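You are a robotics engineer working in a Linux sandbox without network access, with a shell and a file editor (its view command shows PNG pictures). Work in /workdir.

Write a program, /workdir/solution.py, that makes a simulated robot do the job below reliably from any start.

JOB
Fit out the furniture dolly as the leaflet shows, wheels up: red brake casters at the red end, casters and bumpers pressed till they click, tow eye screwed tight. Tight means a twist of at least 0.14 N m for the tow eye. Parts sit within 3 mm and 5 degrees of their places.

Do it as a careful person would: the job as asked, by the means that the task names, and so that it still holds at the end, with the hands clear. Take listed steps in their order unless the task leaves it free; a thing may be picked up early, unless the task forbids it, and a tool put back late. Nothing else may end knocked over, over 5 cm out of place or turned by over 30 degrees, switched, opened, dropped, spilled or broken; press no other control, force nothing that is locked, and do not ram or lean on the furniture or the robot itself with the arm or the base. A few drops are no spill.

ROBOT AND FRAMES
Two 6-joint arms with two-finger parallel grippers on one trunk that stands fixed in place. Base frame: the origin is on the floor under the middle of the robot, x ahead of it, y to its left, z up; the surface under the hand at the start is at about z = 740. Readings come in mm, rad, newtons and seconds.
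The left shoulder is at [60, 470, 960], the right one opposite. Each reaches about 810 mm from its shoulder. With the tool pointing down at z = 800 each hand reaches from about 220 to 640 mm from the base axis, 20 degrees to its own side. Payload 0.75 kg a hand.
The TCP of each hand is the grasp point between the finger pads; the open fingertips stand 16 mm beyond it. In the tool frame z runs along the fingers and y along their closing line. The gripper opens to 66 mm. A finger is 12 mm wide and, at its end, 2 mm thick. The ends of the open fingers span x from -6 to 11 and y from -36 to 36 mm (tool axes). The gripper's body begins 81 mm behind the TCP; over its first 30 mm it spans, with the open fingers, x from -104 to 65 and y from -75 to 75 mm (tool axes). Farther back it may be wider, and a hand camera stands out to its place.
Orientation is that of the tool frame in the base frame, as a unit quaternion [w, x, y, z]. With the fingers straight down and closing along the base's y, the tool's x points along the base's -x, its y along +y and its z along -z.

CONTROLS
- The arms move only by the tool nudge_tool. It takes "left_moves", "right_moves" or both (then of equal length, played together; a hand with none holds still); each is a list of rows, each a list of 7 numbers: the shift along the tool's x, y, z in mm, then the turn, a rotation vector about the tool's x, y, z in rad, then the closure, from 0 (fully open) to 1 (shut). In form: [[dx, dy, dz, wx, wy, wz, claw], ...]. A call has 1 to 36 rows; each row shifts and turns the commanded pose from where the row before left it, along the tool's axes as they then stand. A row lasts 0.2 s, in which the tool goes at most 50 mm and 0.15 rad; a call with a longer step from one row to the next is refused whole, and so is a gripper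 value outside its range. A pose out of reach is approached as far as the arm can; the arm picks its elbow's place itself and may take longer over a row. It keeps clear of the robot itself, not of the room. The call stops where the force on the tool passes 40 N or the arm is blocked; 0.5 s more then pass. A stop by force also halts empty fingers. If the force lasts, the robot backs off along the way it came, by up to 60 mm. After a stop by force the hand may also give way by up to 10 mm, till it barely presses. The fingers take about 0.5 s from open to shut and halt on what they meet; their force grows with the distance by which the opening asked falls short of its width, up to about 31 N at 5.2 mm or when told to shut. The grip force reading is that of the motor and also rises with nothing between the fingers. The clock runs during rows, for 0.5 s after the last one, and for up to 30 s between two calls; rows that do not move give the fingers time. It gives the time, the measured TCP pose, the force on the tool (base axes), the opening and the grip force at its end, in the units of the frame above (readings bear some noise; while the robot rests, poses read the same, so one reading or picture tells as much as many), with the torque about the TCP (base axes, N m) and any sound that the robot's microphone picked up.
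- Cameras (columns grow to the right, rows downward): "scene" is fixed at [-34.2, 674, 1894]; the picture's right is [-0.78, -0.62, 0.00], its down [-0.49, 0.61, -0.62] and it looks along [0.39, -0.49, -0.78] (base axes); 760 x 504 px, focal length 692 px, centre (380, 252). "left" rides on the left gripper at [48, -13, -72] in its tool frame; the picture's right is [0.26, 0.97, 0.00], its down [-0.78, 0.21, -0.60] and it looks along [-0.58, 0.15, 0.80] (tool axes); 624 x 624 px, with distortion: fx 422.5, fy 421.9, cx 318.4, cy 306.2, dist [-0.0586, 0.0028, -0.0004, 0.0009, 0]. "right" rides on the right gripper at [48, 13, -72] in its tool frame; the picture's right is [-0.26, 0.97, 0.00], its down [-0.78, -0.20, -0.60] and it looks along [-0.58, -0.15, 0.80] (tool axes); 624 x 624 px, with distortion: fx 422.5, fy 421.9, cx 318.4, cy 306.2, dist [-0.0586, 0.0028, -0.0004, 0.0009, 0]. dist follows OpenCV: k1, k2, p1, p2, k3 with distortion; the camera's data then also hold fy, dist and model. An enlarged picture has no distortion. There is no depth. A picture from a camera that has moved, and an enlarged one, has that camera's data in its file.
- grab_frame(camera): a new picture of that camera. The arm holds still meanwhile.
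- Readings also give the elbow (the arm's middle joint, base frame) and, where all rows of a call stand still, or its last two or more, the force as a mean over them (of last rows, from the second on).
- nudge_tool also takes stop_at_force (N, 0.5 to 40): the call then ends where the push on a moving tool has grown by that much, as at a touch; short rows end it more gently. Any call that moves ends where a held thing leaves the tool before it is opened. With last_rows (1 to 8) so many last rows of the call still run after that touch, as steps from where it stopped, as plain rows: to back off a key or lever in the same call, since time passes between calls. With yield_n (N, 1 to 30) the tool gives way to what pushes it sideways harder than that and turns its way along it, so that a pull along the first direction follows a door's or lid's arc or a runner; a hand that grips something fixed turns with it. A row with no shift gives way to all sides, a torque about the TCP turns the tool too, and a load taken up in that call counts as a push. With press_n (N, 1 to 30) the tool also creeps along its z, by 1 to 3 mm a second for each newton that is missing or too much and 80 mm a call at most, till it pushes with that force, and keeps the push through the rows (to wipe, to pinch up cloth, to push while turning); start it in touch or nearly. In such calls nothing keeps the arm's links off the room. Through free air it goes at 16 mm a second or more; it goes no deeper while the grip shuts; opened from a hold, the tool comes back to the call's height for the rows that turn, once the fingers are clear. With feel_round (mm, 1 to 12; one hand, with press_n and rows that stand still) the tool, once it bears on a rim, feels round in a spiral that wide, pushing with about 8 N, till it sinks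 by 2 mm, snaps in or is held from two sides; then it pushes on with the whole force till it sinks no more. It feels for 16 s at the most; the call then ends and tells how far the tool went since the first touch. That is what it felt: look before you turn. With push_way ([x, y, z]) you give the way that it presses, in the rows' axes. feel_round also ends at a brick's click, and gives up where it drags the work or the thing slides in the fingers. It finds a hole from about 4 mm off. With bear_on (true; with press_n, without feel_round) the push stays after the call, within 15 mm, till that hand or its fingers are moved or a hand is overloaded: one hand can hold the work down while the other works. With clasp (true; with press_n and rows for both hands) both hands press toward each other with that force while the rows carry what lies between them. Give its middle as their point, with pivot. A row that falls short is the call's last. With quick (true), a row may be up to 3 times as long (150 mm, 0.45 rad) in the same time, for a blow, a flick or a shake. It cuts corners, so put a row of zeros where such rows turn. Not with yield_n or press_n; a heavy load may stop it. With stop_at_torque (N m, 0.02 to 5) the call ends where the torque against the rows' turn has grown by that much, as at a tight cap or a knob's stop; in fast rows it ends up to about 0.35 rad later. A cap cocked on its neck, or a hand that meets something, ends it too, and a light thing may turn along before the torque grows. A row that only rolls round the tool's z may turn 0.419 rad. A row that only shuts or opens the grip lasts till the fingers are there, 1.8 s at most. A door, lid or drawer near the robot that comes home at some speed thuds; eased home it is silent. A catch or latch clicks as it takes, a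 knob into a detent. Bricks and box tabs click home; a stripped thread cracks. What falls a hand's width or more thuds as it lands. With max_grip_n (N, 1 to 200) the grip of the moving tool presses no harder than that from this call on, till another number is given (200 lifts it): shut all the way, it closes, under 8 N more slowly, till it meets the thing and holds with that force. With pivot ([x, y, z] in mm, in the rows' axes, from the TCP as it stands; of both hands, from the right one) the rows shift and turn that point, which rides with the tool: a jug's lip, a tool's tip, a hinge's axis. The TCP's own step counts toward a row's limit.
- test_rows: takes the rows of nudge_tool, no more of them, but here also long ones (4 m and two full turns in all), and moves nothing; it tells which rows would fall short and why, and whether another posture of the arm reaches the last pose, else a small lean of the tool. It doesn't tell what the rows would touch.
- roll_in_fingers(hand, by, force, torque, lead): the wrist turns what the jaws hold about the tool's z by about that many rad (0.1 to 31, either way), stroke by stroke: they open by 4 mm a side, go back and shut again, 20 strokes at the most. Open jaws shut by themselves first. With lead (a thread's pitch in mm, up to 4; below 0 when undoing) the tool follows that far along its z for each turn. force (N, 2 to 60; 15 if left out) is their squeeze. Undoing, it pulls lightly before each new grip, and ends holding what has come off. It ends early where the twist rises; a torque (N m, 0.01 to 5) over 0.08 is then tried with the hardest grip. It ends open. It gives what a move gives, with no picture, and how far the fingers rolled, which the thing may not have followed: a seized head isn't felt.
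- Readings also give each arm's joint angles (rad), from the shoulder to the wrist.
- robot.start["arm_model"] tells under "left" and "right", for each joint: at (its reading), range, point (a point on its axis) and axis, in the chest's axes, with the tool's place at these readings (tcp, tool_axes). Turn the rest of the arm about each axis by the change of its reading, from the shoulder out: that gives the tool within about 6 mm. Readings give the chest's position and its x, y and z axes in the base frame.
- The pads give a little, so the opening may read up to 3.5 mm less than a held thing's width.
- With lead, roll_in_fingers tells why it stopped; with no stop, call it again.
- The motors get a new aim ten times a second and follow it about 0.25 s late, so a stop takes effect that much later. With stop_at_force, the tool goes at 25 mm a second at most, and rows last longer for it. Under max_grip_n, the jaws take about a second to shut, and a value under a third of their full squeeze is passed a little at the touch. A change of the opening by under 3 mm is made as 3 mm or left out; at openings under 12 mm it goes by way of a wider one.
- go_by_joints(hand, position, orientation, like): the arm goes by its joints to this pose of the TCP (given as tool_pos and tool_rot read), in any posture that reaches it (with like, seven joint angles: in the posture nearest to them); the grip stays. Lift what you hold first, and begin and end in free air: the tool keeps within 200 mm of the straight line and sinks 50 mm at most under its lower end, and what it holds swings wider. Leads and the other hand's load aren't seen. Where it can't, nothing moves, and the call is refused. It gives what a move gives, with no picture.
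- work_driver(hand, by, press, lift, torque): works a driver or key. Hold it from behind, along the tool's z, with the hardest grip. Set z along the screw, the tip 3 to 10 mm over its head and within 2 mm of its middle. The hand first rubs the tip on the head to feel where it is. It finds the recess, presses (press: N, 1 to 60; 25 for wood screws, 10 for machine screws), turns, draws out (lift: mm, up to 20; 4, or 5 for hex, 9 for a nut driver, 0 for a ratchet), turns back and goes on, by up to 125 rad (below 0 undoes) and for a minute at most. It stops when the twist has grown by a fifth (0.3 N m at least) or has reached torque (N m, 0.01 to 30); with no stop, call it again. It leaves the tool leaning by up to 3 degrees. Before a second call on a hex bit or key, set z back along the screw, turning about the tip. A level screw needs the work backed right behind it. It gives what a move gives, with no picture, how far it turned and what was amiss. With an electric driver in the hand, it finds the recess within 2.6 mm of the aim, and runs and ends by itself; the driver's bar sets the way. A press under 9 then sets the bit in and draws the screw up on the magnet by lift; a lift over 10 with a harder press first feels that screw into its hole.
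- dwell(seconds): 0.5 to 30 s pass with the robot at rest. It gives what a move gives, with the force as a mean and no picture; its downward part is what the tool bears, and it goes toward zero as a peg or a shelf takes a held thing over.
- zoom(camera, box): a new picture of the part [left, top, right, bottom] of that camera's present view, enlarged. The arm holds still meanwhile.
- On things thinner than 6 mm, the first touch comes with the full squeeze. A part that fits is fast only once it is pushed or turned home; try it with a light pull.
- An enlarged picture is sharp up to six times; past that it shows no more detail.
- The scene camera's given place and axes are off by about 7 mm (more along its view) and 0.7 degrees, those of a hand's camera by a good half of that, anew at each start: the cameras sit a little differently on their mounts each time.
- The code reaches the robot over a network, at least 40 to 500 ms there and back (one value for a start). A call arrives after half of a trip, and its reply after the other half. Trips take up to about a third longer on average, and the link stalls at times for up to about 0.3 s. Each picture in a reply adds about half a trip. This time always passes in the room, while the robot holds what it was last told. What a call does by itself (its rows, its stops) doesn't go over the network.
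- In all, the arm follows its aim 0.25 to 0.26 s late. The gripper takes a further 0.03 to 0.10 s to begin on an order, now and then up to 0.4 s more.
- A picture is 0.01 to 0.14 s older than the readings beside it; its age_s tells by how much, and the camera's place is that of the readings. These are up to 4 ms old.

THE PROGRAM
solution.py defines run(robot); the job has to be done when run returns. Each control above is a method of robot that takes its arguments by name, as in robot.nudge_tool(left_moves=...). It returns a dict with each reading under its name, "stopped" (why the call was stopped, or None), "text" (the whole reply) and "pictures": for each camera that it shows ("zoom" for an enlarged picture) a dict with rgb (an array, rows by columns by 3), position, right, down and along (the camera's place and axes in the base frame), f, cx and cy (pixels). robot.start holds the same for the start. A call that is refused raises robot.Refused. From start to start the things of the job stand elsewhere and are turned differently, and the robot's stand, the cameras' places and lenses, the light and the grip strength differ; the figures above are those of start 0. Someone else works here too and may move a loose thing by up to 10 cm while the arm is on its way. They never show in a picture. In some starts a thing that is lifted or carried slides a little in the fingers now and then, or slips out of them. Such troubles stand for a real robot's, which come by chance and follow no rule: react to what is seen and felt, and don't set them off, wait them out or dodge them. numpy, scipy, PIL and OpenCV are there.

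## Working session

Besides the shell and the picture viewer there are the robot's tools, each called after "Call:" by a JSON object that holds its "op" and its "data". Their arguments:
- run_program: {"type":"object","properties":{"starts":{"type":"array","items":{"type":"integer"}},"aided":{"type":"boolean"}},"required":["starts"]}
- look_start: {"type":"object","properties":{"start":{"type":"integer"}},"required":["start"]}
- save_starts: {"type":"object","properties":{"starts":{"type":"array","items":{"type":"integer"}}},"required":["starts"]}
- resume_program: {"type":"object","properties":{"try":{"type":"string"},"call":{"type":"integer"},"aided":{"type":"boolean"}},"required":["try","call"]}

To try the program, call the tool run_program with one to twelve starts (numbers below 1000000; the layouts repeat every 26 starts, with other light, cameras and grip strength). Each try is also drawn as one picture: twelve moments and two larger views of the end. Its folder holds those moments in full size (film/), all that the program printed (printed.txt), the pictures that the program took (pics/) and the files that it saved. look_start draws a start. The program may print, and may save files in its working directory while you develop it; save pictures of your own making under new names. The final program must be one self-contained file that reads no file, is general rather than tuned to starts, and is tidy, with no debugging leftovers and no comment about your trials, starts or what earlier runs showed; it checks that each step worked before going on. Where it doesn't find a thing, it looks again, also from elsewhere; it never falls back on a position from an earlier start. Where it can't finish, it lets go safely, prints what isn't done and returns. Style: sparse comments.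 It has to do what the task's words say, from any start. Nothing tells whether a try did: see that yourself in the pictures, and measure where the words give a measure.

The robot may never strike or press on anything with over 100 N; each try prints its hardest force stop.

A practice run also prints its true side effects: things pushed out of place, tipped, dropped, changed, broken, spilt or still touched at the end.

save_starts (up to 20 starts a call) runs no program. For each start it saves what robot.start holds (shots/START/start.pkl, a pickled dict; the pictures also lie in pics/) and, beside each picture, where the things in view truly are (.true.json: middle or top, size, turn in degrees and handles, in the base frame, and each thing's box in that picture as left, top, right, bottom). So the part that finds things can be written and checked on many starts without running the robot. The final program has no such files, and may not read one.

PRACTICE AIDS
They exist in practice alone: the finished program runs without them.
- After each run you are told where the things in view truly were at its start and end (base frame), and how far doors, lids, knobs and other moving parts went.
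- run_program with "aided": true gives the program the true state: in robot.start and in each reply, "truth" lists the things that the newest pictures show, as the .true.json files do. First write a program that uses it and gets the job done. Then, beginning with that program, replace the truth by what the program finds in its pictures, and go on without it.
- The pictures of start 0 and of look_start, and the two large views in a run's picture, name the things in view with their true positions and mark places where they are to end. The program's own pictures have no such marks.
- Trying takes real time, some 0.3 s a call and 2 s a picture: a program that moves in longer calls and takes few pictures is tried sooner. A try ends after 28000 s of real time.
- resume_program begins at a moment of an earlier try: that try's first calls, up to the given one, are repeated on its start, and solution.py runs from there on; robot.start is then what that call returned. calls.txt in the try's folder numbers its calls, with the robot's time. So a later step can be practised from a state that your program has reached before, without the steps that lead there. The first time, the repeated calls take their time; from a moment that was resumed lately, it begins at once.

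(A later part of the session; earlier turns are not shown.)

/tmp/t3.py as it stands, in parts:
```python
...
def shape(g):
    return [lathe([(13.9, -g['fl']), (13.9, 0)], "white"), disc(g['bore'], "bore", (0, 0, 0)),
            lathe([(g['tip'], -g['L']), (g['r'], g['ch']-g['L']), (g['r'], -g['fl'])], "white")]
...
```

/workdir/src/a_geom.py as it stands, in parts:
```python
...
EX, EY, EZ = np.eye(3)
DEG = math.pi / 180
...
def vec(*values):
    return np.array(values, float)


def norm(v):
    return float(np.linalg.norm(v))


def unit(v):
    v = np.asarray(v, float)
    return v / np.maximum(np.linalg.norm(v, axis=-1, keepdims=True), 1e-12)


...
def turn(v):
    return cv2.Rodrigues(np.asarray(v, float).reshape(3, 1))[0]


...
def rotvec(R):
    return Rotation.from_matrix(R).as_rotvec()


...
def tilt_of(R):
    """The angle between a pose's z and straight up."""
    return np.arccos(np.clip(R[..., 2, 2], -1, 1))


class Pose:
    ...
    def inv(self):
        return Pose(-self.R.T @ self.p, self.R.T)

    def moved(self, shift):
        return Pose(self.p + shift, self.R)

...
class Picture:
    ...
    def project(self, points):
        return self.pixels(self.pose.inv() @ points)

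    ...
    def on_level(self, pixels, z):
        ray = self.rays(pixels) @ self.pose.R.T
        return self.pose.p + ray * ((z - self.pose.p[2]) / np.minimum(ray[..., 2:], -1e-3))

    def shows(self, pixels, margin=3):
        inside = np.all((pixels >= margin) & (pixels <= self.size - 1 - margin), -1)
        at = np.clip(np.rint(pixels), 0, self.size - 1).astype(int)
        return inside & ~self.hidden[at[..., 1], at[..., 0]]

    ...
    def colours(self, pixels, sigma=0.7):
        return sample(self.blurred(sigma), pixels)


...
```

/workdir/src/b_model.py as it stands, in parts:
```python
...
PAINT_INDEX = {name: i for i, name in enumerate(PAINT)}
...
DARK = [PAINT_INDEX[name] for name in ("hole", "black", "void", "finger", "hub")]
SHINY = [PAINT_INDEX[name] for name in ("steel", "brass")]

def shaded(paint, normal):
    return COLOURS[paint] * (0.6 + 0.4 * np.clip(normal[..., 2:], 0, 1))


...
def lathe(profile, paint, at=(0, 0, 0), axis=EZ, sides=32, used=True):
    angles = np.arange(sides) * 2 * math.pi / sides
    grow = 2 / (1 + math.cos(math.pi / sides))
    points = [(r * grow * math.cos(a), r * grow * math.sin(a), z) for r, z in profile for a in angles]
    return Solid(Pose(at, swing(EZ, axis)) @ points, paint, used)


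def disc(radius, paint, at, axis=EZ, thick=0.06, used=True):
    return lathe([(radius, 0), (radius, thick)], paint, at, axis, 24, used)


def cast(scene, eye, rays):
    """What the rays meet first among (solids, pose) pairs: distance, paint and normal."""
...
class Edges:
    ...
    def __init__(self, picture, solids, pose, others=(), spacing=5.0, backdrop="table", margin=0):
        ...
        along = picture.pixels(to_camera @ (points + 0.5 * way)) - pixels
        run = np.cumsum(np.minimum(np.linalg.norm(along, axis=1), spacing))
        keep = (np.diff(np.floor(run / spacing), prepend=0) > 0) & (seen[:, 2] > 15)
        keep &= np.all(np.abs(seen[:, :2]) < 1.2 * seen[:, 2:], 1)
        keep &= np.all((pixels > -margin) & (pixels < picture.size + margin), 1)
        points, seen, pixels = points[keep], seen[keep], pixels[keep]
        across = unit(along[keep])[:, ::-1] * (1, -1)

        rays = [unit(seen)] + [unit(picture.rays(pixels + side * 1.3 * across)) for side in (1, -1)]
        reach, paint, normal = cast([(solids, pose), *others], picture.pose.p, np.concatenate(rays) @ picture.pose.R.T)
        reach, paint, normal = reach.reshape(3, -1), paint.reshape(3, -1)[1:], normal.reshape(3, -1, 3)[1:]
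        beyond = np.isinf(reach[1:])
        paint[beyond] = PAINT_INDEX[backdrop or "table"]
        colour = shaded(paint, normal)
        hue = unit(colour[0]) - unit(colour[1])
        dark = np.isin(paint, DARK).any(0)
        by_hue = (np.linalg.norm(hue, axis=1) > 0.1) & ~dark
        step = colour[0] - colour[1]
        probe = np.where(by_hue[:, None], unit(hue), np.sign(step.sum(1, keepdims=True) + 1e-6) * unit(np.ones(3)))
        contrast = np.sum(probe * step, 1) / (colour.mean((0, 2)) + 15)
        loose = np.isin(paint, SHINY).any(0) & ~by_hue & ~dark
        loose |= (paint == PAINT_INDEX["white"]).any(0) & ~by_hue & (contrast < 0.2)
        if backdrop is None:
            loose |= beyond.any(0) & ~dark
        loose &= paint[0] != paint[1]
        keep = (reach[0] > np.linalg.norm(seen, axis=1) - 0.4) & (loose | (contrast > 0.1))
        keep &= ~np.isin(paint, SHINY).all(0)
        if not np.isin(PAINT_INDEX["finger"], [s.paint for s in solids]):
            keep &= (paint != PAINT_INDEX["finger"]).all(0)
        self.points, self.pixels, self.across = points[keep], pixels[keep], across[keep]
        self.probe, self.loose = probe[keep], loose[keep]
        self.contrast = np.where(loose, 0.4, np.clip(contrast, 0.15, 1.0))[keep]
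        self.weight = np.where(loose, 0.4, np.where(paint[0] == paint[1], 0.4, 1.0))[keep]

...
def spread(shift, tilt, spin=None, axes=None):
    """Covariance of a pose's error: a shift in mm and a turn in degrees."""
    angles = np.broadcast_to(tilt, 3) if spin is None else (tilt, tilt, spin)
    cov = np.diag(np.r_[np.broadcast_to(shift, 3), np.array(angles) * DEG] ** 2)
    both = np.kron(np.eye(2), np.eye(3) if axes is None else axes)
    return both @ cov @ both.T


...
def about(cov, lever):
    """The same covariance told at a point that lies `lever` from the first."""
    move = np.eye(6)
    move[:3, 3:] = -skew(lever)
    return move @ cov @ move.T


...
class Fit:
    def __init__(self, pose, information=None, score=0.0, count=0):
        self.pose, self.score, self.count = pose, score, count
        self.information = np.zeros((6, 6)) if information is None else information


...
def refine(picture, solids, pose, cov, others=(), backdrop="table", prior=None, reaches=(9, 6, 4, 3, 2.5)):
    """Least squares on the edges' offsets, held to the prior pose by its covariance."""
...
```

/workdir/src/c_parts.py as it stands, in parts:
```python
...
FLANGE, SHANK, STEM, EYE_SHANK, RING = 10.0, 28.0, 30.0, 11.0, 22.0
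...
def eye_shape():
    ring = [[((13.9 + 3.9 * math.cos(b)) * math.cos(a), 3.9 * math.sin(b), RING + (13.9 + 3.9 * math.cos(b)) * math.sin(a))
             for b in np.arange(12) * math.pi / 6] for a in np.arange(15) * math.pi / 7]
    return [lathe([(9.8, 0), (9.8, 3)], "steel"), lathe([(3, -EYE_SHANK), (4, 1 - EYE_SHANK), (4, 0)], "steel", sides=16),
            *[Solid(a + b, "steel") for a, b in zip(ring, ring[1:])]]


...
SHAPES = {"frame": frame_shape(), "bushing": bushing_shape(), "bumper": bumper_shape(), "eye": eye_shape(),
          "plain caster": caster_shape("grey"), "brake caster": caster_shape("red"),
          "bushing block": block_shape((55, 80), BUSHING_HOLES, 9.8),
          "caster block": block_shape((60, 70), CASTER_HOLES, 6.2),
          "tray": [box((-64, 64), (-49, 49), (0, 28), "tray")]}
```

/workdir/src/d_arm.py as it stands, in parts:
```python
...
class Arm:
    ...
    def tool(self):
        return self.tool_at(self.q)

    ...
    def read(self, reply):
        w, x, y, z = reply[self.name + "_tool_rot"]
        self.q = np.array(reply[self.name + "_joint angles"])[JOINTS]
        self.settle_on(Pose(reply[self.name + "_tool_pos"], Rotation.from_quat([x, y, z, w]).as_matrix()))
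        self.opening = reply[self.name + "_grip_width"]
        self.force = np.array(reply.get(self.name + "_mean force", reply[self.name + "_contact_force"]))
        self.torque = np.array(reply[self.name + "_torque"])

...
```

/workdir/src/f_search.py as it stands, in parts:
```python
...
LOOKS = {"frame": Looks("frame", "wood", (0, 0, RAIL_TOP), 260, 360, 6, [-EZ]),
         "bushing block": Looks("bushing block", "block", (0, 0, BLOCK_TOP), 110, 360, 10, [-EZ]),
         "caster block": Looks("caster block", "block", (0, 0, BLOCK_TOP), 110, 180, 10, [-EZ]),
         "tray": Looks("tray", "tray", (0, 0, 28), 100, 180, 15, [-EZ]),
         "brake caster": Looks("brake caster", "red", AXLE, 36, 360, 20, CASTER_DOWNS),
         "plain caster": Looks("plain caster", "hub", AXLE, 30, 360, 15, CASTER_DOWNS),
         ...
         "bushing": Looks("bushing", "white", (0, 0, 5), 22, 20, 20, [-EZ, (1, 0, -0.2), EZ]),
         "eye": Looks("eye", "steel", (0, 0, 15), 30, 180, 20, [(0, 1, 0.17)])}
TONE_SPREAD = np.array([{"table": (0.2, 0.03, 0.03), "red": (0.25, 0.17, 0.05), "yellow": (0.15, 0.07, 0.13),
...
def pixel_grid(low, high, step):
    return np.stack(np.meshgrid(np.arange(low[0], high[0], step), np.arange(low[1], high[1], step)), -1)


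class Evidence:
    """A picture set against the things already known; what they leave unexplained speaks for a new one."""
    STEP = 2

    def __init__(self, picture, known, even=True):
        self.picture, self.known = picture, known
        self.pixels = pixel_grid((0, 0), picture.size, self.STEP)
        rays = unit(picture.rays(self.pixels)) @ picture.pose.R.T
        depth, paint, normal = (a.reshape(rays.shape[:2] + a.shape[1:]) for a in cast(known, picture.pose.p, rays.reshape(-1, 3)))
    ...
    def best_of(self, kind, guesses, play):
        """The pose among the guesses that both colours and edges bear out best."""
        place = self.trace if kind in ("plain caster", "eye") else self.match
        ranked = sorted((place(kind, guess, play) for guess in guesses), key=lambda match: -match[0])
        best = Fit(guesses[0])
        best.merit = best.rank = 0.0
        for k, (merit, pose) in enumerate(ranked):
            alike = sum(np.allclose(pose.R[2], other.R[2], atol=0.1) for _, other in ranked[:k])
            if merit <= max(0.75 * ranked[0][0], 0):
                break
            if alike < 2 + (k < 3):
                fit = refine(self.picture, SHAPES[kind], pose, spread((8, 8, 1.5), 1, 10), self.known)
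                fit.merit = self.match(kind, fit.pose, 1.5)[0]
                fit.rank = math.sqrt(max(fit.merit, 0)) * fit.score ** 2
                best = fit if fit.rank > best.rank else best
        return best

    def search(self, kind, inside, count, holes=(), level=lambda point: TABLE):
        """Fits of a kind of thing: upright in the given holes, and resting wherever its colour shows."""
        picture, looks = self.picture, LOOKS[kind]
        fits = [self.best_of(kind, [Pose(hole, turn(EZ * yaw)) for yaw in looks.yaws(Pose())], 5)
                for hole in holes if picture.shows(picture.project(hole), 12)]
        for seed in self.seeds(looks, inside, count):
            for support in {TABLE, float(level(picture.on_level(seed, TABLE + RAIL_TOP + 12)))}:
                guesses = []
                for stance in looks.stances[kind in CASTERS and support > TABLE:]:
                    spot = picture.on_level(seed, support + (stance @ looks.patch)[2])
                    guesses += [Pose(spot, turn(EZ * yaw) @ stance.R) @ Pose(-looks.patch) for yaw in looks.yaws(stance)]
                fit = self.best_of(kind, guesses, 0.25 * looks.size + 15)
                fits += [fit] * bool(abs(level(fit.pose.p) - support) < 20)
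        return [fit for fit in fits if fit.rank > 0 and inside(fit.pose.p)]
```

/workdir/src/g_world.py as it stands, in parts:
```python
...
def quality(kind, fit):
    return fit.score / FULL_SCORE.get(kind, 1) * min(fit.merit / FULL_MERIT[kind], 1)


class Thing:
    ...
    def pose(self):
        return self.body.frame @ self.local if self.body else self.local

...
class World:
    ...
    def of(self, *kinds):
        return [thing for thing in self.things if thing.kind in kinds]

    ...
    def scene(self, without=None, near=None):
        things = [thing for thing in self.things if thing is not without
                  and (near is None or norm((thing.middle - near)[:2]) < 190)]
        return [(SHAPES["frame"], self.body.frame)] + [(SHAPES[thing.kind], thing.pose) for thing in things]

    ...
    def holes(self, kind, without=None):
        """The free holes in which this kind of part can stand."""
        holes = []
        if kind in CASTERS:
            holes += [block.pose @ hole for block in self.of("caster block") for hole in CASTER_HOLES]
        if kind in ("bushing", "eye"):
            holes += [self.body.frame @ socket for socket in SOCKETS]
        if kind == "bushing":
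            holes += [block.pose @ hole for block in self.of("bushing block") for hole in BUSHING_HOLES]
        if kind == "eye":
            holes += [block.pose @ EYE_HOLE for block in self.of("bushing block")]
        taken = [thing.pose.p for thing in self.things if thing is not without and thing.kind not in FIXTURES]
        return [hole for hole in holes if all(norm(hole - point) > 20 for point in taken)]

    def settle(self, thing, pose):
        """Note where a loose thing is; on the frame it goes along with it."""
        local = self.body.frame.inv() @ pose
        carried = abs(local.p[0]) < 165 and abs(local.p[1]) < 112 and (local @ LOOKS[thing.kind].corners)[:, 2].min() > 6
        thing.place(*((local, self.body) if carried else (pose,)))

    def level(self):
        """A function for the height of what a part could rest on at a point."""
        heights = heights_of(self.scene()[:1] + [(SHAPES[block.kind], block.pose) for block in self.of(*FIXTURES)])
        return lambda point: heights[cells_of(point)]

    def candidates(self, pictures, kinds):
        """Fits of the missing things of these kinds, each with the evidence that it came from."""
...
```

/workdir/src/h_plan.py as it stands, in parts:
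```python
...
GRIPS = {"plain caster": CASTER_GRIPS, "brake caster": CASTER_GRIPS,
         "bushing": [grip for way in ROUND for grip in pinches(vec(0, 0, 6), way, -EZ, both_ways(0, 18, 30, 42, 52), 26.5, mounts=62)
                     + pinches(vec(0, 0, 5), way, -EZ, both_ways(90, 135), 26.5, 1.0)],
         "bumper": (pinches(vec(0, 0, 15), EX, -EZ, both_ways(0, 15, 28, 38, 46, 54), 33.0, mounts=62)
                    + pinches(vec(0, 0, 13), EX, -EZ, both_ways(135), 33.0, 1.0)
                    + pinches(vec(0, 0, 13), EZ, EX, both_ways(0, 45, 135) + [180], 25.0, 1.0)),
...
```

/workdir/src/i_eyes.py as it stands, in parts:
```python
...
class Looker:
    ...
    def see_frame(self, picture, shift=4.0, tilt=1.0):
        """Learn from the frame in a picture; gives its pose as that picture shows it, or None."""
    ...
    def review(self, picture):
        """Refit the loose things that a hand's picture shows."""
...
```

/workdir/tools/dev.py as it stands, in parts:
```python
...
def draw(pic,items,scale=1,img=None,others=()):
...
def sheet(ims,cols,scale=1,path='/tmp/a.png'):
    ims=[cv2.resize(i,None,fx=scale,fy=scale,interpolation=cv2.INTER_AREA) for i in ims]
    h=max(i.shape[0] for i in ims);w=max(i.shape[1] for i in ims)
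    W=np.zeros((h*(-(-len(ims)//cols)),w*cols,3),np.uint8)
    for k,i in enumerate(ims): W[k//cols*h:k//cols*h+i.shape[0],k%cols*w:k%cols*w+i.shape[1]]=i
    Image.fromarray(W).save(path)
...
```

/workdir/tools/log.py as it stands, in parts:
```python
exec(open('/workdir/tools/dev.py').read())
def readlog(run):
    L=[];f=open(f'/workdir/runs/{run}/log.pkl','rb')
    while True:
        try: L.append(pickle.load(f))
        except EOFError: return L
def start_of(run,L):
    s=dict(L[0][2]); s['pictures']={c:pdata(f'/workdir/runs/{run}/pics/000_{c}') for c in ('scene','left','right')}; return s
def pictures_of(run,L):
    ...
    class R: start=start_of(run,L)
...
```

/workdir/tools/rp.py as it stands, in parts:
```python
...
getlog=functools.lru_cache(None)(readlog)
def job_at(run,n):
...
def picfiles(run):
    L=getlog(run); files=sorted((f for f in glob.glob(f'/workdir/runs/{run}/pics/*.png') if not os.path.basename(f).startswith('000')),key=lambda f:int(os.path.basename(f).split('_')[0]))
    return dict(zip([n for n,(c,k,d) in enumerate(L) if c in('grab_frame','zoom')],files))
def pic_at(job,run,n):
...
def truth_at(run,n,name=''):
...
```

```bash
cd /workdir
cat tools/t.py; cat > /tmp/c.py <<'E'
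exec(open('/workdir/tools/rp.py').read())
run='013_start12'; L=getlog(run)
ns=[n for n in range(512,612) if L[n][0]=='grab_frame']
ims=[]
for n in ns[:24]:
    job=job_at(run,n); p=pic_at(job,run,n); t=truth_at(run,n,'tow eye')
    if not t: continue
    print(n,t[0]['centre'],t[0]['yaw'],t[0].get('tilt'),end=' | ')
    x,y=np.clip(p.project(np.array(t[0]['centre'])-(2,3,0)).astype(int),110,510)
    im=np.clip(p.rgb,0,255).astype(np.uint8)[y-110:y+110,x-110:x+110].copy(); cv2.putText(im,str(n),(3,14),0,.5,(0,255,255)); ims.append(im)
sheet(ims,6)
E
python3 /tmp/c.py
```

```text
exec(open('/workdir/tools/survey.py').read())
KIND={'dolly frame':'frame','caster bushing':'bushing','end bumper':'bumper','tow eye':'eye','scrap tray':'tray'}
_fe=first_edge
EE=[]
def first_edge(t,p):
    r=_fe(t,p); EE.append(int(r[0]) if r else 0); return r
for s in map(int,sys.argv[1:]):
    b,pics,T=survey(s); t0=time.time(); w=World(b); EE.clear()
    w.take_in(w.candidates(pics[:1],FIXTURES),.7); w.take_in(w.candidates(pics[1:4],FIXTURES),.7); pool=w.candidates(pics[1:4],('brake caster','bumper','bushing')); w.take_in(pool,.7); pool+=w.candidates(pics[1:4],('plain caster','eye')); w.take_in(pool,.7); m1=w.missing(WANTED); t1=time.time()
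    for p in pics[4:]:
        w.take_in(w.candidates([p],FIXTURES[:2]),.7)
        pool+=w.candidates([p],PARTS); w.take_in(pool,.7)
    m1+=['/']+w.missing(); w.take_in(pool,.52); t2=time.time();  w.map_table(pics)
    bad=[]
    for th in w.things:
        c=th.pose@vec(0,0,{'bumper':13,'bushing':-9,'eye':14.5,'tray':14,'bushing block':17,'caster block':17}.get(th.kind,10))
        if 'caster' in th.kind and 'block' not in th.kind: c=c+th.pose.R[:,0]*(12 if 'brake' in th.kind else 2.5)
        d,t=min([(norm(c-t['centre']),k) for k,t in enumerate(T) if KIND.get(t['name'],t['name'])==th.kind]+[(999,0)]); t=T[t]
        dy=wrap(th.pose.yaw-t['yaw']*DEG)/DEG if th.kind in CASTERS else 0
        if d>4.5 or abs(dy)>8 or abs(tilt_of(th.pose.R)/DEG-(t.get('tilt') or 0))>6: bad.append('%s d%.0f yaw%.0f tilt%.0f/%s'%(th.kind,d,dy,tilt_of(th.pose.R)/DEG,t.get('tilt')))
    print(s,'%.0f %.0f %.0f'%(t1-t0,t2-t1,time.time()-t2),m1,w.missing(WANTED),'edge',w.front,w.left,bad,'\n   ',[e for e in EE[::2] if e],[e for e in EE[1::2] if e],flush=True)
    pickle.dump(([(t.kind,t.pose.p,t.pose.R) for t in w.things],w.front,w.left,w.clear,w.beyond),open(f'/tmp/world{s}.pkl','wb'))
514 [526.0, 272.0, 789.0] -80.0 0 | 516 [526.0, 272.0, 789.0] -80.0 0 | 521 [525.0, 273.0, 809.0] -79.0 2 | 523 [294.0, 25.0, 814.0] 13.0 5 | 526 [292.0, 22.0, 814.0] 12.0 3 | 528 [288.0, 155.0, 821.0] -137.0 27 | 533 [289.0, 151.0, 813.0] -138.0 27 | 539 [289.0, 153.0, 811.0] -137.0 26 | 545 [290.0, 152.0, 812.0] -137.0 25 | 547 [279.0, 144.0, 811.0] -79.0 37 | 554 [279.0, 144.0, 803.0] -80.0 39 | 559 [280.0, 143.0, 803.0] -77.0 48 | 564 [277.0, 134.0, 789.0] 74.0 101 | 566 [277.0, 134.0, 789.0] 74.0 101 | 571 [277.0, 134.0, 789.0] 74.0 101 | 573 [277.0, 134.0, 789.0] 74.0 101 | 578 [277.0, 134.0, 789.0] 74.0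 101 | 580 [277.0, 134.0, 789.0] 74.0 101 | 585 [277.0, 133.0, 813.0] 82.0 100 | 587 [293.0, 20.0, 821.0] 136.0 100 | 590 [291.0, 21.0, 820.0] 135.0 100 | 596 [291.0, 19.0, 823.0] 134.0 102 | 598 [289.0, 23.0, 821.0] 133.0 102 | 
```

View /tmp/a.png

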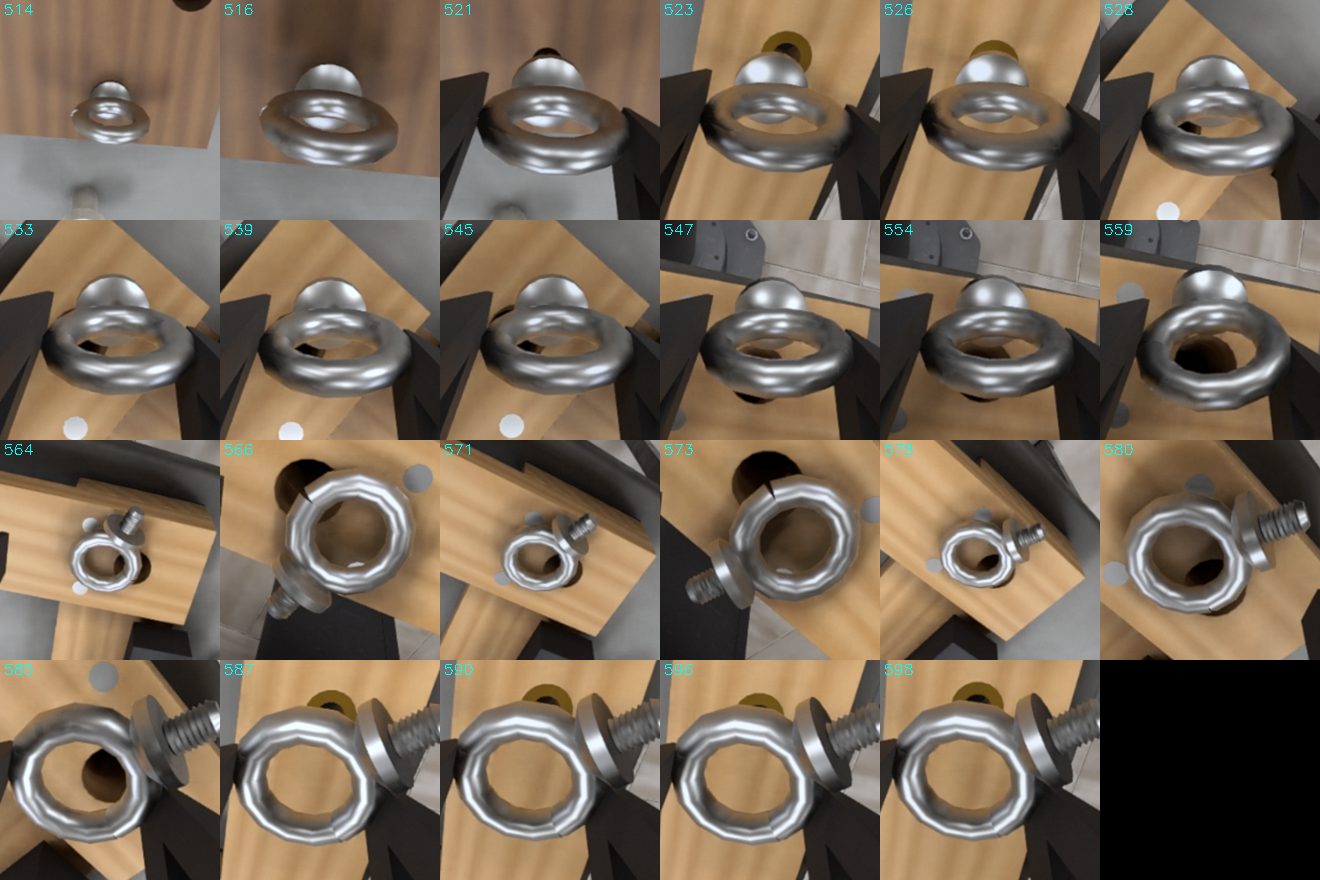

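```bash
cd /workdir; cp -r src /tmp/src_013; python3 - <<'E'
p='/workdir/src/b_model.py'; s=open(p).read()
old=s[s.index("        rays = [unit(seen)] + "):s.index("        if not np.isin(PAINT_INDEX[\"finger\"]")]
new='''        rays = [unit(seen)] + [unit(picture.rays(pixels + side * 1.3 * across)) for side in (1, -1)]
        rays = np.array(rays) @ picture.pose.R.T
        reach, paint, normal = cast([(solids, pose), *others], picture.pose.p, rays.reshape(-1, 3))
        reach, paint, normal = reach.reshape(3, -1), paint.reshape(3, -1)[1:], normal.reshape(3, -1, 3)[1:]
        beyond = np.isinf(reach[1:])
        paint[beyond] = PAINT_INDEX[backdrop or "table"]
        colour, shiny = shaded(paint, normal), np.isin(paint, SHINY)
        # Steel that faces down or sideways mirrors what lies behind it, a little darker.
        mirrors = shiny & (rays[1:, :, 2] - 2 * np.sum(rays[1:] * normal, 2) * normal[..., 2] < MIRROR)
        dark = np.isin(paint, DARK).any(0)
        colour = np.where((mirrors & ~dark)[..., None], 0.75 * colour[::-1], colour)
        hue = unit(colour[0]) - unit(colour[1])
        by_hue = (np.linalg.norm(hue, axis=1) > 0.1) & ~dark
        step = colour[0] - colour[1]
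        probe = np.where(by_hue[:, None], unit(hue), np.sign(step.sum(1, keepdims=True) + 1e-6) * unit(np.ones(3)))
        contrast = np.sum(probe * step, 1) / (colour.mean((0, 2)) + 15)
        loose = (shiny & ~mirrors).any(0) & ~by_hue & ~dark
        loose |= (paint == PAINT_INDEX["white"]).any(0) & ~by_hue & (contrast < 0.2)
        if backdrop is None:
            loose |= beyond.any(0) & ~dark
        loose &= paint[0] != paint[1]
        keep = (reach[0] > np.linalg.norm(seen, axis=1) - 0.4) & (loose | (contrast > 0.1)) & ~shiny.all(0)
'''
s=s.replace(old,new).replace('def shaded(','MIRROR = -0.3\n\n\ndef shaded(')
open(p,'w').write(s)
E
cat > /tmp/c.py <<'E'
exec(open('/workdir/tools/rp.py').read())
run='013_start12'; L=getlog(run)
def crop(p,items,c,others,n):
    im=draw(p,items,2,others=others); x,y=np.clip(p.project(c).astype(int),90,530)*2
    im=im[y-150:y+150,x-165:x+165].copy(); cv2.putText(im,str(n),(3,14),0,.5,(0,255,255)); return im
ims=[]; old=SHAPES['eye']
SHAPES['eye']=[lathe([(9.8,2.4),(9.8,3)],'screw')]+old[1:]
for n in (521,523,526,528,533,539,545,547):
    job=job_at(run,n); p=pic_at(job,run,n); eye=job.world.of('eye')[0]
    job.see_frame(p); others=job.world.scene(eye,p.tool.p)
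    best=None
    for g in GRIPS['eye'][:1]:
        e=p.tool@g.tool.inv(); ring=e@vec(0,0,RING)
        cov=about(spread((2,.3,2),(3,4,5),axes=p.tool.R),e.p-ring)
        fits=[refine(p,SHAPES['eye'],e.moved(p.tool.R@(dx,0,0)),cov,others,prior=e) for dx in(0,-2,2)]
        f=max(fits,key=lambda f:f.score); l=p.tool.inv()@f.pose
        print(n,[round(f.score,2) for f in fits],f.count,'ring',l@vec(0,0,RING),'tip',l@vec(0,0,-11),'rot',rotvec(l.R@g.tool.R)/DEG)
    ims.append(crop(p,[(SHAPES['eye'],f.pose)],f.pose@vec(0,0,14),others,n))
sheet(ims,4)
E
python3 /tmp/c.py
```

```text
521 [np.float64(0.69), np.float64(0.49), np.float64(0.84)] 180.46779420492538 ring [2.45 0.71 9.7 ] tip [ 0.45 -0.48 42.62] rot [  2.36  -3.27 -10.24]
523 [np.float64(0.87), np.float64(0.31), np.float64(0.87)] 198.51329698806373 ring [2.41 0.72 9.68] tip [ 0.41 -0.49 42.59] rot [  2.41  -3.28 -10.4 ]
526 [np.float64(0.91), np.float64(0.2), np.float64(0.9)] 203.06286165448557 ring [2.5  0.71 9.46] tip [ 0.4  -0.61 42.37] rot [  2.62  -3.43 -10.22]
528 [np.float64(0.4), np.float64(0.14), np.float64(0.47)] 97.58965493786731 ring [ 1.39  0.07 11.69] tip [ 0.65  0.19 44.68] rot [-0.12 -1.3  -8.53]
533 [np.float64(0.37), np.float64(0.18), np.float64(0.53)] 111.01612883879423 ring [2.45 0.01 9.46] tip [ 0.68  0.01 42.41] rot [  0.29  -3.08 -10.88]
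539 [np.float64(0.46), np.float64(0.23), np.float64(0.49)] 101.98666086930982 ring [ 1.8  -0.14 10.58] tip [ 0.55  0.4  43.55] rot [-0.79 -2.24 -7.94]
545 [np.float64(0.4), np.float64(0.17), np.float64(0.54)] 107.1671629346927 ring [ 2.06 -0.23  9.98] tip [ 0.56  0.46 42.94] rot [-0.98 -2.69 -8.8 ]
547 [np.float64(0.43), np.float64(0.2), np.float64(0.51)] 102.16530962911227 ring [ 1.62 -0.06 11.15] tip [-0.07  0.65 44.1 ] rot [-1.13 -2.97 -3.95]
```

View /tmp/a.png

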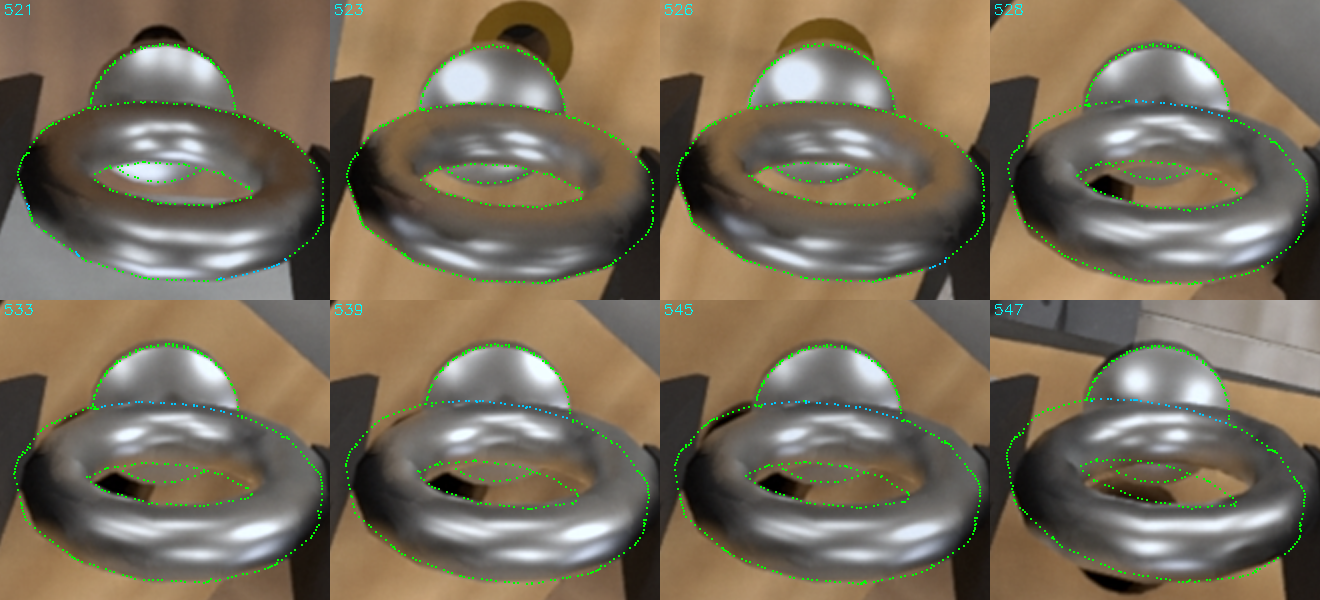

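```bash
cd /workdir; python3 - <<'E'
p='/workdir/src/c_parts.py'; s=open(p).read()
s=s.replace('''[lathe([(9.8, 0), (9.8, 3)], "steel"), lathe''','''[lathe([(9.8, 0), (9.8, 2.9)], "steel"), disc(9.8, "screw", (0, 0, 2.9)),
            lathe''')
open(p,'w').write(s)
E
cat > /tmp/c.py <<'E'
exec(open('/workdir/tools/rp.py').read())
run='013_start12'; L=getlog(run)
def crop(p,items,c,others,n):
    im=draw(p,items,2,others=others); x,y=np.clip(p.project(c).astype(int),90,530)*2
    im=im[y-150:y+150,x-165:x+165].copy(); cv2.putText(im,str(n),(3,14),0,.5,(0,255,255)); return im
ims=[]
for n in (514,516,564,566,571,573,578,580):
    job=job_at(run,n); p=pic_at(job,run,n); w=job.world; eye=w.of('eye')[0]; t=truth_at(run,n,'tow eye')[0]
    job.see_frame(p); job.review(p); w.things.remove(eye); others=w.scene(eye,p.tool.p)
    t0=time.time(); C=sorted(w.candidates([p],['eye']),key=lambda c:-c[0]*quality('eye',c[2]))
    print(n,t['yaw'],t['tilt'],'%.1fs'%(time.time()-t0),[(round(f.score,2),int(f.merit),(t['centre']-f.pose@vec(0,0,14.5)).round().tolist(),int(f.pose.yaw/DEG),int(tilt_of(f.pose.R)/DEG)) for o,k,f,e in C[:3]])
    if C: f=C[0][2]; ims.append(crop(p,[(SHAPES['eye'],f.pose)],f.pose@vec(0,0,14),others,n))
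sheet(ims,4)
E
python3 /tmp/c.py | sed 's/np.float64//g'
```

```text
514 -80.0 0 1.9s [((0.86), 282, [1.0, 2.0, 1.0], 99, 0), ((0.46), 163, [67.0, 87.0, 41.0], -168, 99), ((0.36), 377, [-171.0, -122.0, 41.0], -60, 99)]
516 -80.0 0 1.5s [((0.77), 366, [1.0, 3.0, 1.0], 99, 0), ((0.47), 56, [-183.0, -122.0, 41.0], -62, 99)]
564 74.0 101 2.0s [((0.48), 336, [3.0, 0.0, -0.0], -122, 99), ((0.3), 176, [51.0, -51.0, 41.0], 162, 99), ((0.31), 131, [55.0, 18.0, 41.0], 90, 99)]
566 74.0 101 3.6s [((0.35), 10, [-5.0, -3.0, -8.0], 161, 0), ((0.24), 18, [1.0, 8.0, 1.0], -119, 99)]
571 74.0 101 2.2s [((0.45), 533, [2.0, 3.0, 1.0], -100, 100), ((0.28), 350, [16.0, 110.0, 41.0], -156, 99), ((0.28), 114, [55.0, 41.0, 41.0], 89, 99)]
573 74.0 101 2.9s [((0.33), 418, [4.0, 6.0, -0.0], -83, 99), ((0.27), 48, [-4.0, 11.0, 1.0], 100, 100), ((0.23), 35, [42.0, 139.0, 41.0], 137, 99)]
578 74.0 101 2.0s [((0.37), 480, [-119.0, -256.0, 41.0], -59, 99), ((0.29), 244, [42.0, 59.0, 41.0], 91, 99)]
580 74.0 101 2.7s [((0.17), 149, [32.0, 36.0, 41.0], 162, 99)]
```

View /tmp/a.png

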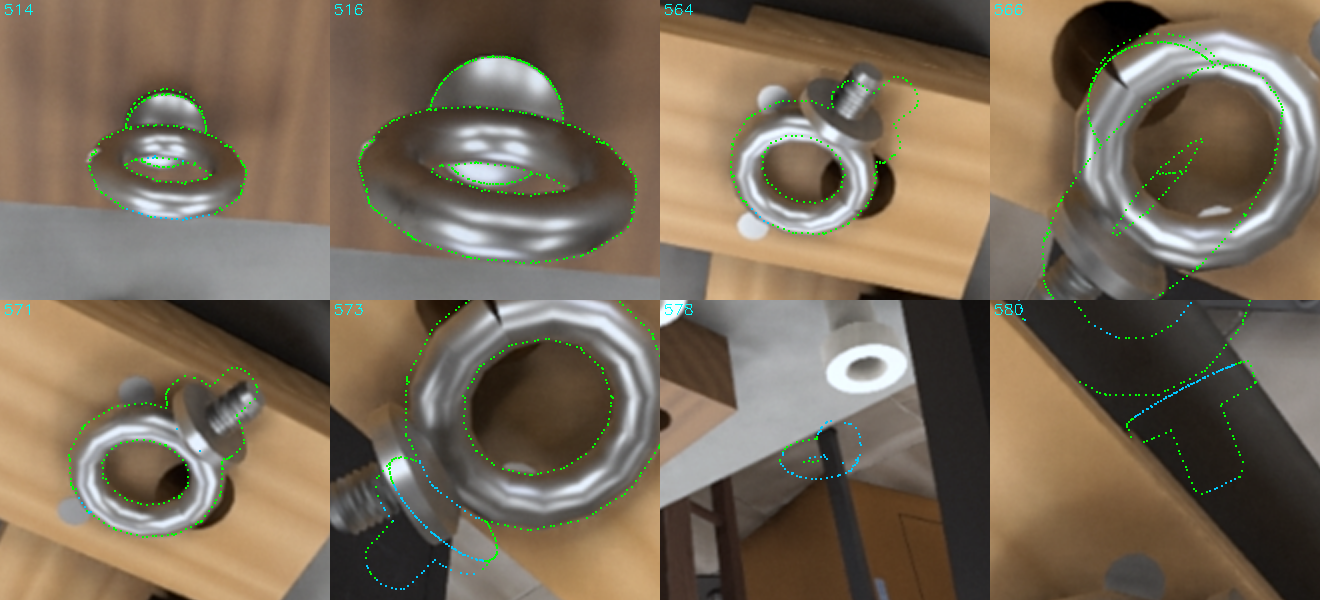

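```bash
cd /workdir; cat > /tmp/g.py <<'E'
def gleam(picture, solids, pose, play):
    """Shift a steel thing by up to `play` mm to where the picture shows its lights and darks best."""
    centre = pose @ vec(0, 0, 15)
    scale = picture.f[0] / norm(centre - picture.pose.p)
    outline = picture.project(pose @ np.concatenate([solid.corners for solid in solids]))
    step = max(scale, 0.8)
    low, high = outline.min(0) - 3 * step, outline.max(0) + 4 * step
    pixels, reach = pixel_grid(low, high, step), math.ceil(play * scale / step)
    rays = unit(picture.rays(pixels.reshape(-1, 2))) @ picture.pose.R.T
    depth, _, normal = cast([(solids, pose)], picture.pose.p, rays)
    bounce = rays[:, 2] - 2 * np.sum(rays * normal, 1) * normal[:, 2]
    body = np.isfinite(depth).reshape(pixels.shape[:2])
    model = np.where(body, np.interp(bounce, (-0.2, 0.8), (-0.4, 0.4)).reshape(body.shape), 0).astype(np.float32)
    wide = pixel_grid(low - reach * step, high + reach * step, step)
    seen = np.log(picture.colours(wide, 0.7 if step < 2 else 1.2)[..., 2] + 30).astype(np.float32)
    def band(a): return np.clip(cv2.GaussianBlur(a, (0, 0), 0.7) - cv2.GaussianBlur(a, (0, 0), 3), -0.25, 0.25)
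    score = cv2.matchTemplate(band(seen) * picture.shows(wide), band(model), cv2.TM_CCORR_NORMED, mask=ndimage.binary_dilation(body, iterations=2).astype(np.float32))
    score = np.nan_to_num(score, nan=0, posinf=0, neginf=0)
    row, column = np.unravel_index(score.argmax(), score.shape)
    shift = (vec(column, row) - reach) * step
    return score.max(), pose.moved(picture.on_level(picture.project(centre) + shift, centre[2]) - centre)
E
cat > /tmp/c.py <<'E'
exec(open('/workdir/tools/rp.py').read()); exec(open('/tmp/g.py').read())
run='013_start12'; L=getlog(run)
def crop(p,items,c,others,n):
    im=draw(p,items,2,others=others); x,y=np.clip(p.project(c).astype(int),90,530)*2
    im=im[y-150:y+150,x-165:x+165].copy(); cv2.putText(im,str(n),(3,14),0,.5,(0,255,255)); return im
ims=[]; rng=np.random.default_rng(0)
for n in (514,516,564,566,571,573,578,580):
    job=job_at(run,n); p=pic_at(job,run,n); w=job.world; t=truth_at(run,n,'tow eye')[0]
    job.see_frame(p); c=vec(*t['centre'])-(1,3,0); t0=time.time(); out=[]
    for st in (Pose(),LOOKS['eye'].stances[0]):
        R=[gleam(p,SHAPES['eye'],Pose(c,turn(EZ*y*DEG)@st.R)@Pose((0,0,-14.5)),14) for y in range(0,360,15)]
        s,P=max(R,key=lambda r:r[0]); out.append((s,P)); print(n,'%.2f'%s,(c-P@vec(0,0,14.5)).round(),int(P.yaw/DEG),end=' | ')
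    F=[gleam(p,SHAPES['eye'],Pose(p.on_level(rng.uniform(80,540,2),750),turn(EZ*rng.uniform(0,7))@st.R),14)[0] for k in range(100)]
    print('false',np.sort(F)[-4:],'%.1fs'%(time.time()-t0))
    P=max(out,key=lambda o:o[0])[1]; ims.append(crop(p,[(SHAPES['eye'],P)],c,(),n))
sheet(ims,4,.8)
E
python3 /tmp/c.py | sed 's/np.float64//g'
```

```text
514 0.65 [ 1. -1.  0.] 105 | 514 0.33 [-17.   8.   0.] -105 | false [0.35 0.36 0.37 0.38] 0.6s
516 0.64 [1. 1. 0.] 105 | 516 0.32 [5. 5. 0.] -90 | false [0.34 0.35 0.35 0.35] 0.6s
564 0.42 [-5.  1.  0.] 90 | 564 0.64 [ 2. -2.  0.] -105 | false [0.36 0.38 0.39 0.39] 0.5s
566 0.36 [ -4. -15.   0.] 14 | 566 0.61 [ 2. -0.  0.] -105 | false [0.28 0.28 0.3  0.3 ] 0.5s
571 0.37 [10. -4.  0.] 45 | 571 0.60 [ 1. -0.  0.] -105 | false [0.32 0.36 0.4  0.45] 0.5s
573 0.42 [5. 2. 0.] 29 | 573 0.55 [ 1. -1.  0.] -105 | false [0.3  0.3  0.33 0.35] 0.5s
578 0.34 [-4.  3.  0.] 119 | 578 0.57 [1. 0. 0.] -105 | false [0.36 0.45 0.47 0.5 ] 0.5s
580 0.34 [12.  5.  0.] 90 | 580 0.53 [1. 0. 0.] -105 | false [0.3  0.3  0.31 0.33] 0.6s
```

View /tmp/a.png

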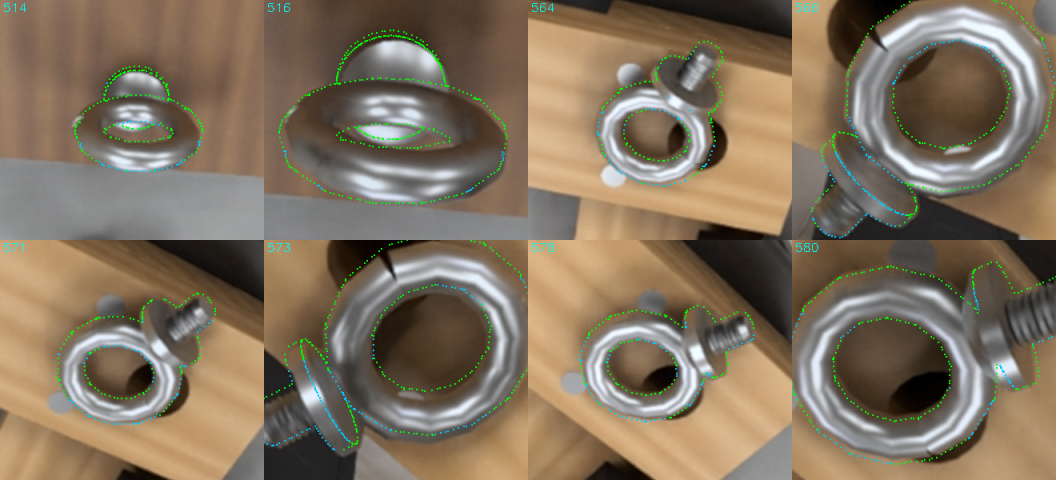

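```bash
cd /workdir
cat > tools/ed.py <<'E'
def sub(name, old, new, count=1):
    p='/workdir/src/'+name; s=open(p).read()
    assert s.count(old)>=1, ('missing', name, old[:60])
    assert count!=1 or s.count(old)==1, ('many', name, old[:60])
    open(p,'w').write(s.replace(old,new))
def between(name, a, b, new):
    p='/workdir/src/'+name; s=open(p).read(); i=s.index(a); j=s.index(b,i+1) if b else len(s)
    open(p,'w').write(s[:i]+new+s[j:])
E
python3 - <<'E'
exec(open('/workdir/tools/ed.py').read())
sub('b_model.py','''        colour, shiny = shaded(paint, normal), np.isin(paint, SHINY)
        # Steel that faces down or sideways mirrors what lies behind it, a little darker.
        mirrors = shiny & (rays[1:, :, 2] - 2 * np.sum(rays[1:] * normal, 2) * normal[..., 2] < MIRROR)
        dark = np.isin(paint, DARK).any(0)
''','''        colour, shiny, dark = shaded(paint, normal), np.isin(paint, SHINY), np.isin(paint, DARK).any(0)
        # Steel that faces down or sideways mirrors what lies behind it, a little darker.
        mirrors = shiny & (rebound(rays[1:], normal) < -0.3)
''')
sub('b_model.py','MIRROR = -0.3\n\n\ndef shaded(','''def rebound(rays, normal):
    """How steeply rays rise once a mirror has turned them."""
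    return rays[..., 2] - 2 * np.sum(rays * normal, -1) * normal[..., 2]


def shaded(''')
sub('f_search.py','''class Evidence:''','''def gleam(picture, pose, play):
    """Shift the eye by up to `play` mm to where the picture shows its lights and darks best; gives the match and the pose."""
    def detail(image):
        return np.clip(cv2.GaussianBlur(image, (0, 0), 0.7) - cv2.GaussianBlur(image, (0, 0), 3), -0.25, 0.25).astype(np.float32)

    centre = pose @ LOOKS["eye"].patch
    scale = picture.f[0] / max(norm(centre - picture.pose.p), 60)
    outline, step = picture.project(pose @ LOOKS["eye"].corners), max(scale, 0.8)
    low, high, reach = outline.min(0) - 3 * step, outline.max(0) + 4 * step, math.ceil(play * scale / step)
    wide = pixel_grid(low - reach * step, high + reach * step, step)
    rays = unit(picture.rays(wide[reach:-reach, reach:-reach])) @ picture.pose.R.T
    depth, _, normal = cast([(SHAPES["eye"], pose)], picture.pose.p, rays.reshape(-1, 3))
    body = np.isfinite(depth).reshape(rays.shape[:2])
    model = body * np.interp(rebound(rays, normal.reshape(rays.shape)), (-0.2, 0.8), (-0.4, 0.4))
    seen = detail(np.log(picture.colours(wide, 0.7 if step < 2 else 1.2)[..., 2] + 30)) * picture.shows(wide)
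    near = ndimage.binary_dilation(body, iterations=2).astype(np.float32)
    match = cv2.matchTemplate(seen, detail(model) * near, cv2.TM_CCORR)
    match /= np.sqrt(np.abs(cv2.matchTemplate(seen * seen + 4e-4, near, cv2.TM_CCORR)) * np.sum(detail(model) ** 2 * near) + 1e-6)
    shift = (np.array(np.unravel_index(match.argmax(), match.shape)[::-1]) - reach) * step
    return match.max(), pose.moved(picture.on_level(picture.project(centre) + shift, centre[2]) - centre)


def find_eye(picture, guesses, play, others, cov=spread((1.2, 1.2, 1), 2, 5)):
    """The best fit of the eye near any of the guessed poses, by its gleam and its edges."""
    match, pose = max((gleam(picture, guess, play) for guess in guesses), key=lambda find: find[0])
    fit = refine(picture, SHAPES["eye"], pose, cov, others, reaches=(5, 4, 3, 2.5))
    return Fit(fit.pose, fit.information, match + fit.score / 3, fit.count / max(fit.score, 0.1))


class Evidence:''')
between('f_search.py','''        place = self.trace if kind in''','''    def search(''','''        if kind == "eye":
            fits = [find_eye(self.picture, guesses, play, self.known)]
        else:
            place = self.trace if kind == "plain caster" else self.match
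            ranked, fits = sorted((place(kind, guess, play) for guess in guesses), key=lambda match: -match[0]), []
            for k, (merit, pose) in enumerate(ranked):
                alike = sum(np.allclose(pose.R[2], other.R[2], atol=0.1) for _, other in ranked[:k])
                if merit > max(0.75 * ranked[0][0], 0) and alike < 2 + (k < 3):
                    fits.append(refine(self.picture, SHAPES[kind], pose, spread((8, 8, 1.5), 1, 10), self.known))
        for fit in fits:
            fit.merit = self.match(kind, fit.pose, 1.5)[0]
            fit.rank = math.sqrt(max(fit.merit, 0)) * fit.score ** 2
        return max(fits, key=lambda fit: fit.rank, default=Fit(guesses[0]))

''')
sub('b_model.py','''        self.pose, self.score, self.count = pose, score, count
''','''        self.pose, self.score, self.count = pose, score, count
        self.merit = self.rank = 0.0
''')
sub('f_search.py','30, 180, 20, [(0, 1, 0.17)]','30, 180, 15, [(0, 1, 0.17)]')
E
cat tools/survey.py; (python3 tools/t.py 0 1 2 3 4 5 6 > /tmp/o1.txt 2>&1 &  python3 tools/t.py 7 8 9 10 11 12 > /tmp/o2.txt 2>&1; wait); grep -hv "^   " /tmp/o1.txt /tmp/o2.txt | cut -c1-200
```

```text
exec(open('/workdir/tools/log.py').read())
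def survey(s):
    """calibrated body, pictures and truth of run 012"""
    run=f'012_start{s}'; L=readlog(run); b=body_of(run,L); T=L[0][2]['truth']
    allT={}
    for _,_,d in L:
        for t in d.get('truth',[]): allT[(t['name'],tuple(np.round(np.array(t['centre'])/10)))]=t
    T=[t for t in allT.values() if 'wheel' not in t['name']]
    cache=f'/tmp/survey{s}.pkl'
    pics=[]
    for f,c,last,d in pictures_of(run,L):
        for a in b.arms.values(): a.read(last)
        pics.append(b.develop(c,pdata(f)))
    if os.path.exists(cache): b.state[:],b.cov=pickle.load(open(cache,'rb'))
    else:
        b2=body_of(run,L); t=[t for t in T if t['name']=='dolly frame'][0]; b.reset_frame(flat(*t['centre'][:2],t['yaw']*DEG),.5,.2)
        for h in HANDS: b.arms[h].read(L[0][2]); b.calibrate_mount(b.develop(h,b.robot.start['pictures'][h]))
        for p in [pics[i] for i in (2,5,6,7,10,11,12)]:
            b.aim(p); F=b.frame; cov=about(spread(10,4),F.p-p.pose.p)
            fit=locate(p,SHAPES['frame'],[F.turned(turn(p.pose.R[:,2]*a*DEG),p.pose.p) for a in(-3,0,3)],cov,60,tries=3)
            fit=refine(p,SHAPES['frame'],fit.pose,cov,prior=F)
            st,cv,su=b.learn(p,fit,lambda s:flat(*s[36:]),spread(.5,.15))
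            if fit.score>.4: b.accept(st,cv)
        pickle.dump((b.state.copy(),b.cov),open(cache,'wb'))
    for p in pics: b.aim(p)
    return b,pics,T
0 25 17 3 ['plain caster', '/'] [] edge 292.5 388.5 [] 
1 24 0 4 ['/'] [] edge 244.5 388.5 [] 
2 26 8 2 ['brake caster', 'bumper', 'bushing', '/'] [] edge 241.5 391.5 ['bumper d158 yaw0 tilt180/0', 'bumper d7 yaw0 tilt0/0'] 
3 25 0 3 ['/'] [] edge 292.5 490.5 ['tray d20 yaw0 tilt0/0', 'bushing d10 yaw0 tilt0/5'] 
4 24 4 4 ['tray', 'bumper', 'bushing', '/'] ['tray'] edge 241.5 391.5 ['bushing d5 yaw0 tilt79/79', 'bumper d5 yaw0 tilt0/0'] 
5 22 35 2 ['plain caster', 'bushing', '/', 'plain caster'] ['plain caster'] edge 292.5 289.5 [] 
6 21 2 2 ['bushing', '/'] [] edge 292.5 490.5 ['bushing d5 yaw0 tilt0/6'] 
7 24 0 4 ['/'] [] edge 241.5 439.5 ['tray d5 yaw0 tilt0/0', 'brake caster d5 yaw-7 tilt92/92', 'plain caster d6 yaw1 tilt0/4'] 
8 25 51 2 ['caster block', 'tray', 'plain caster', 'bumper', 'bushing', '/', 'plain caster'] ['tray'] edge 244.5 439.5 ['brake caster d6 yaw-1 tilt0/0', 'brake caster d6 yaw0 tilt0/0', 'plain caster d
9 25 0 2 ['/'] [] edge 292.5 436.5 [] 
10 24 11 3 ['plain caster', '/'] [] edge 244.5 340.5 ['plain caster d9 yaw-15 tilt93/93'] 
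11 25 3 4 ['brake caster', '/'] [] edge 244.5 490.5 ['plain caster d11 yaw-16 tilt92/93', 'brake caster d21 yaw-136 tilt93/91'] 
Traceback (most recent call last):
  File "/workdir/tools/t.py", line 8, in <module>
  File "<string>", line 4, in survey
  File "<string>", line 3, in readlog
FileNotFoundError: [Errno 2] No such file or directory: '/workdir/runs/012_start12/log.pkl'
```

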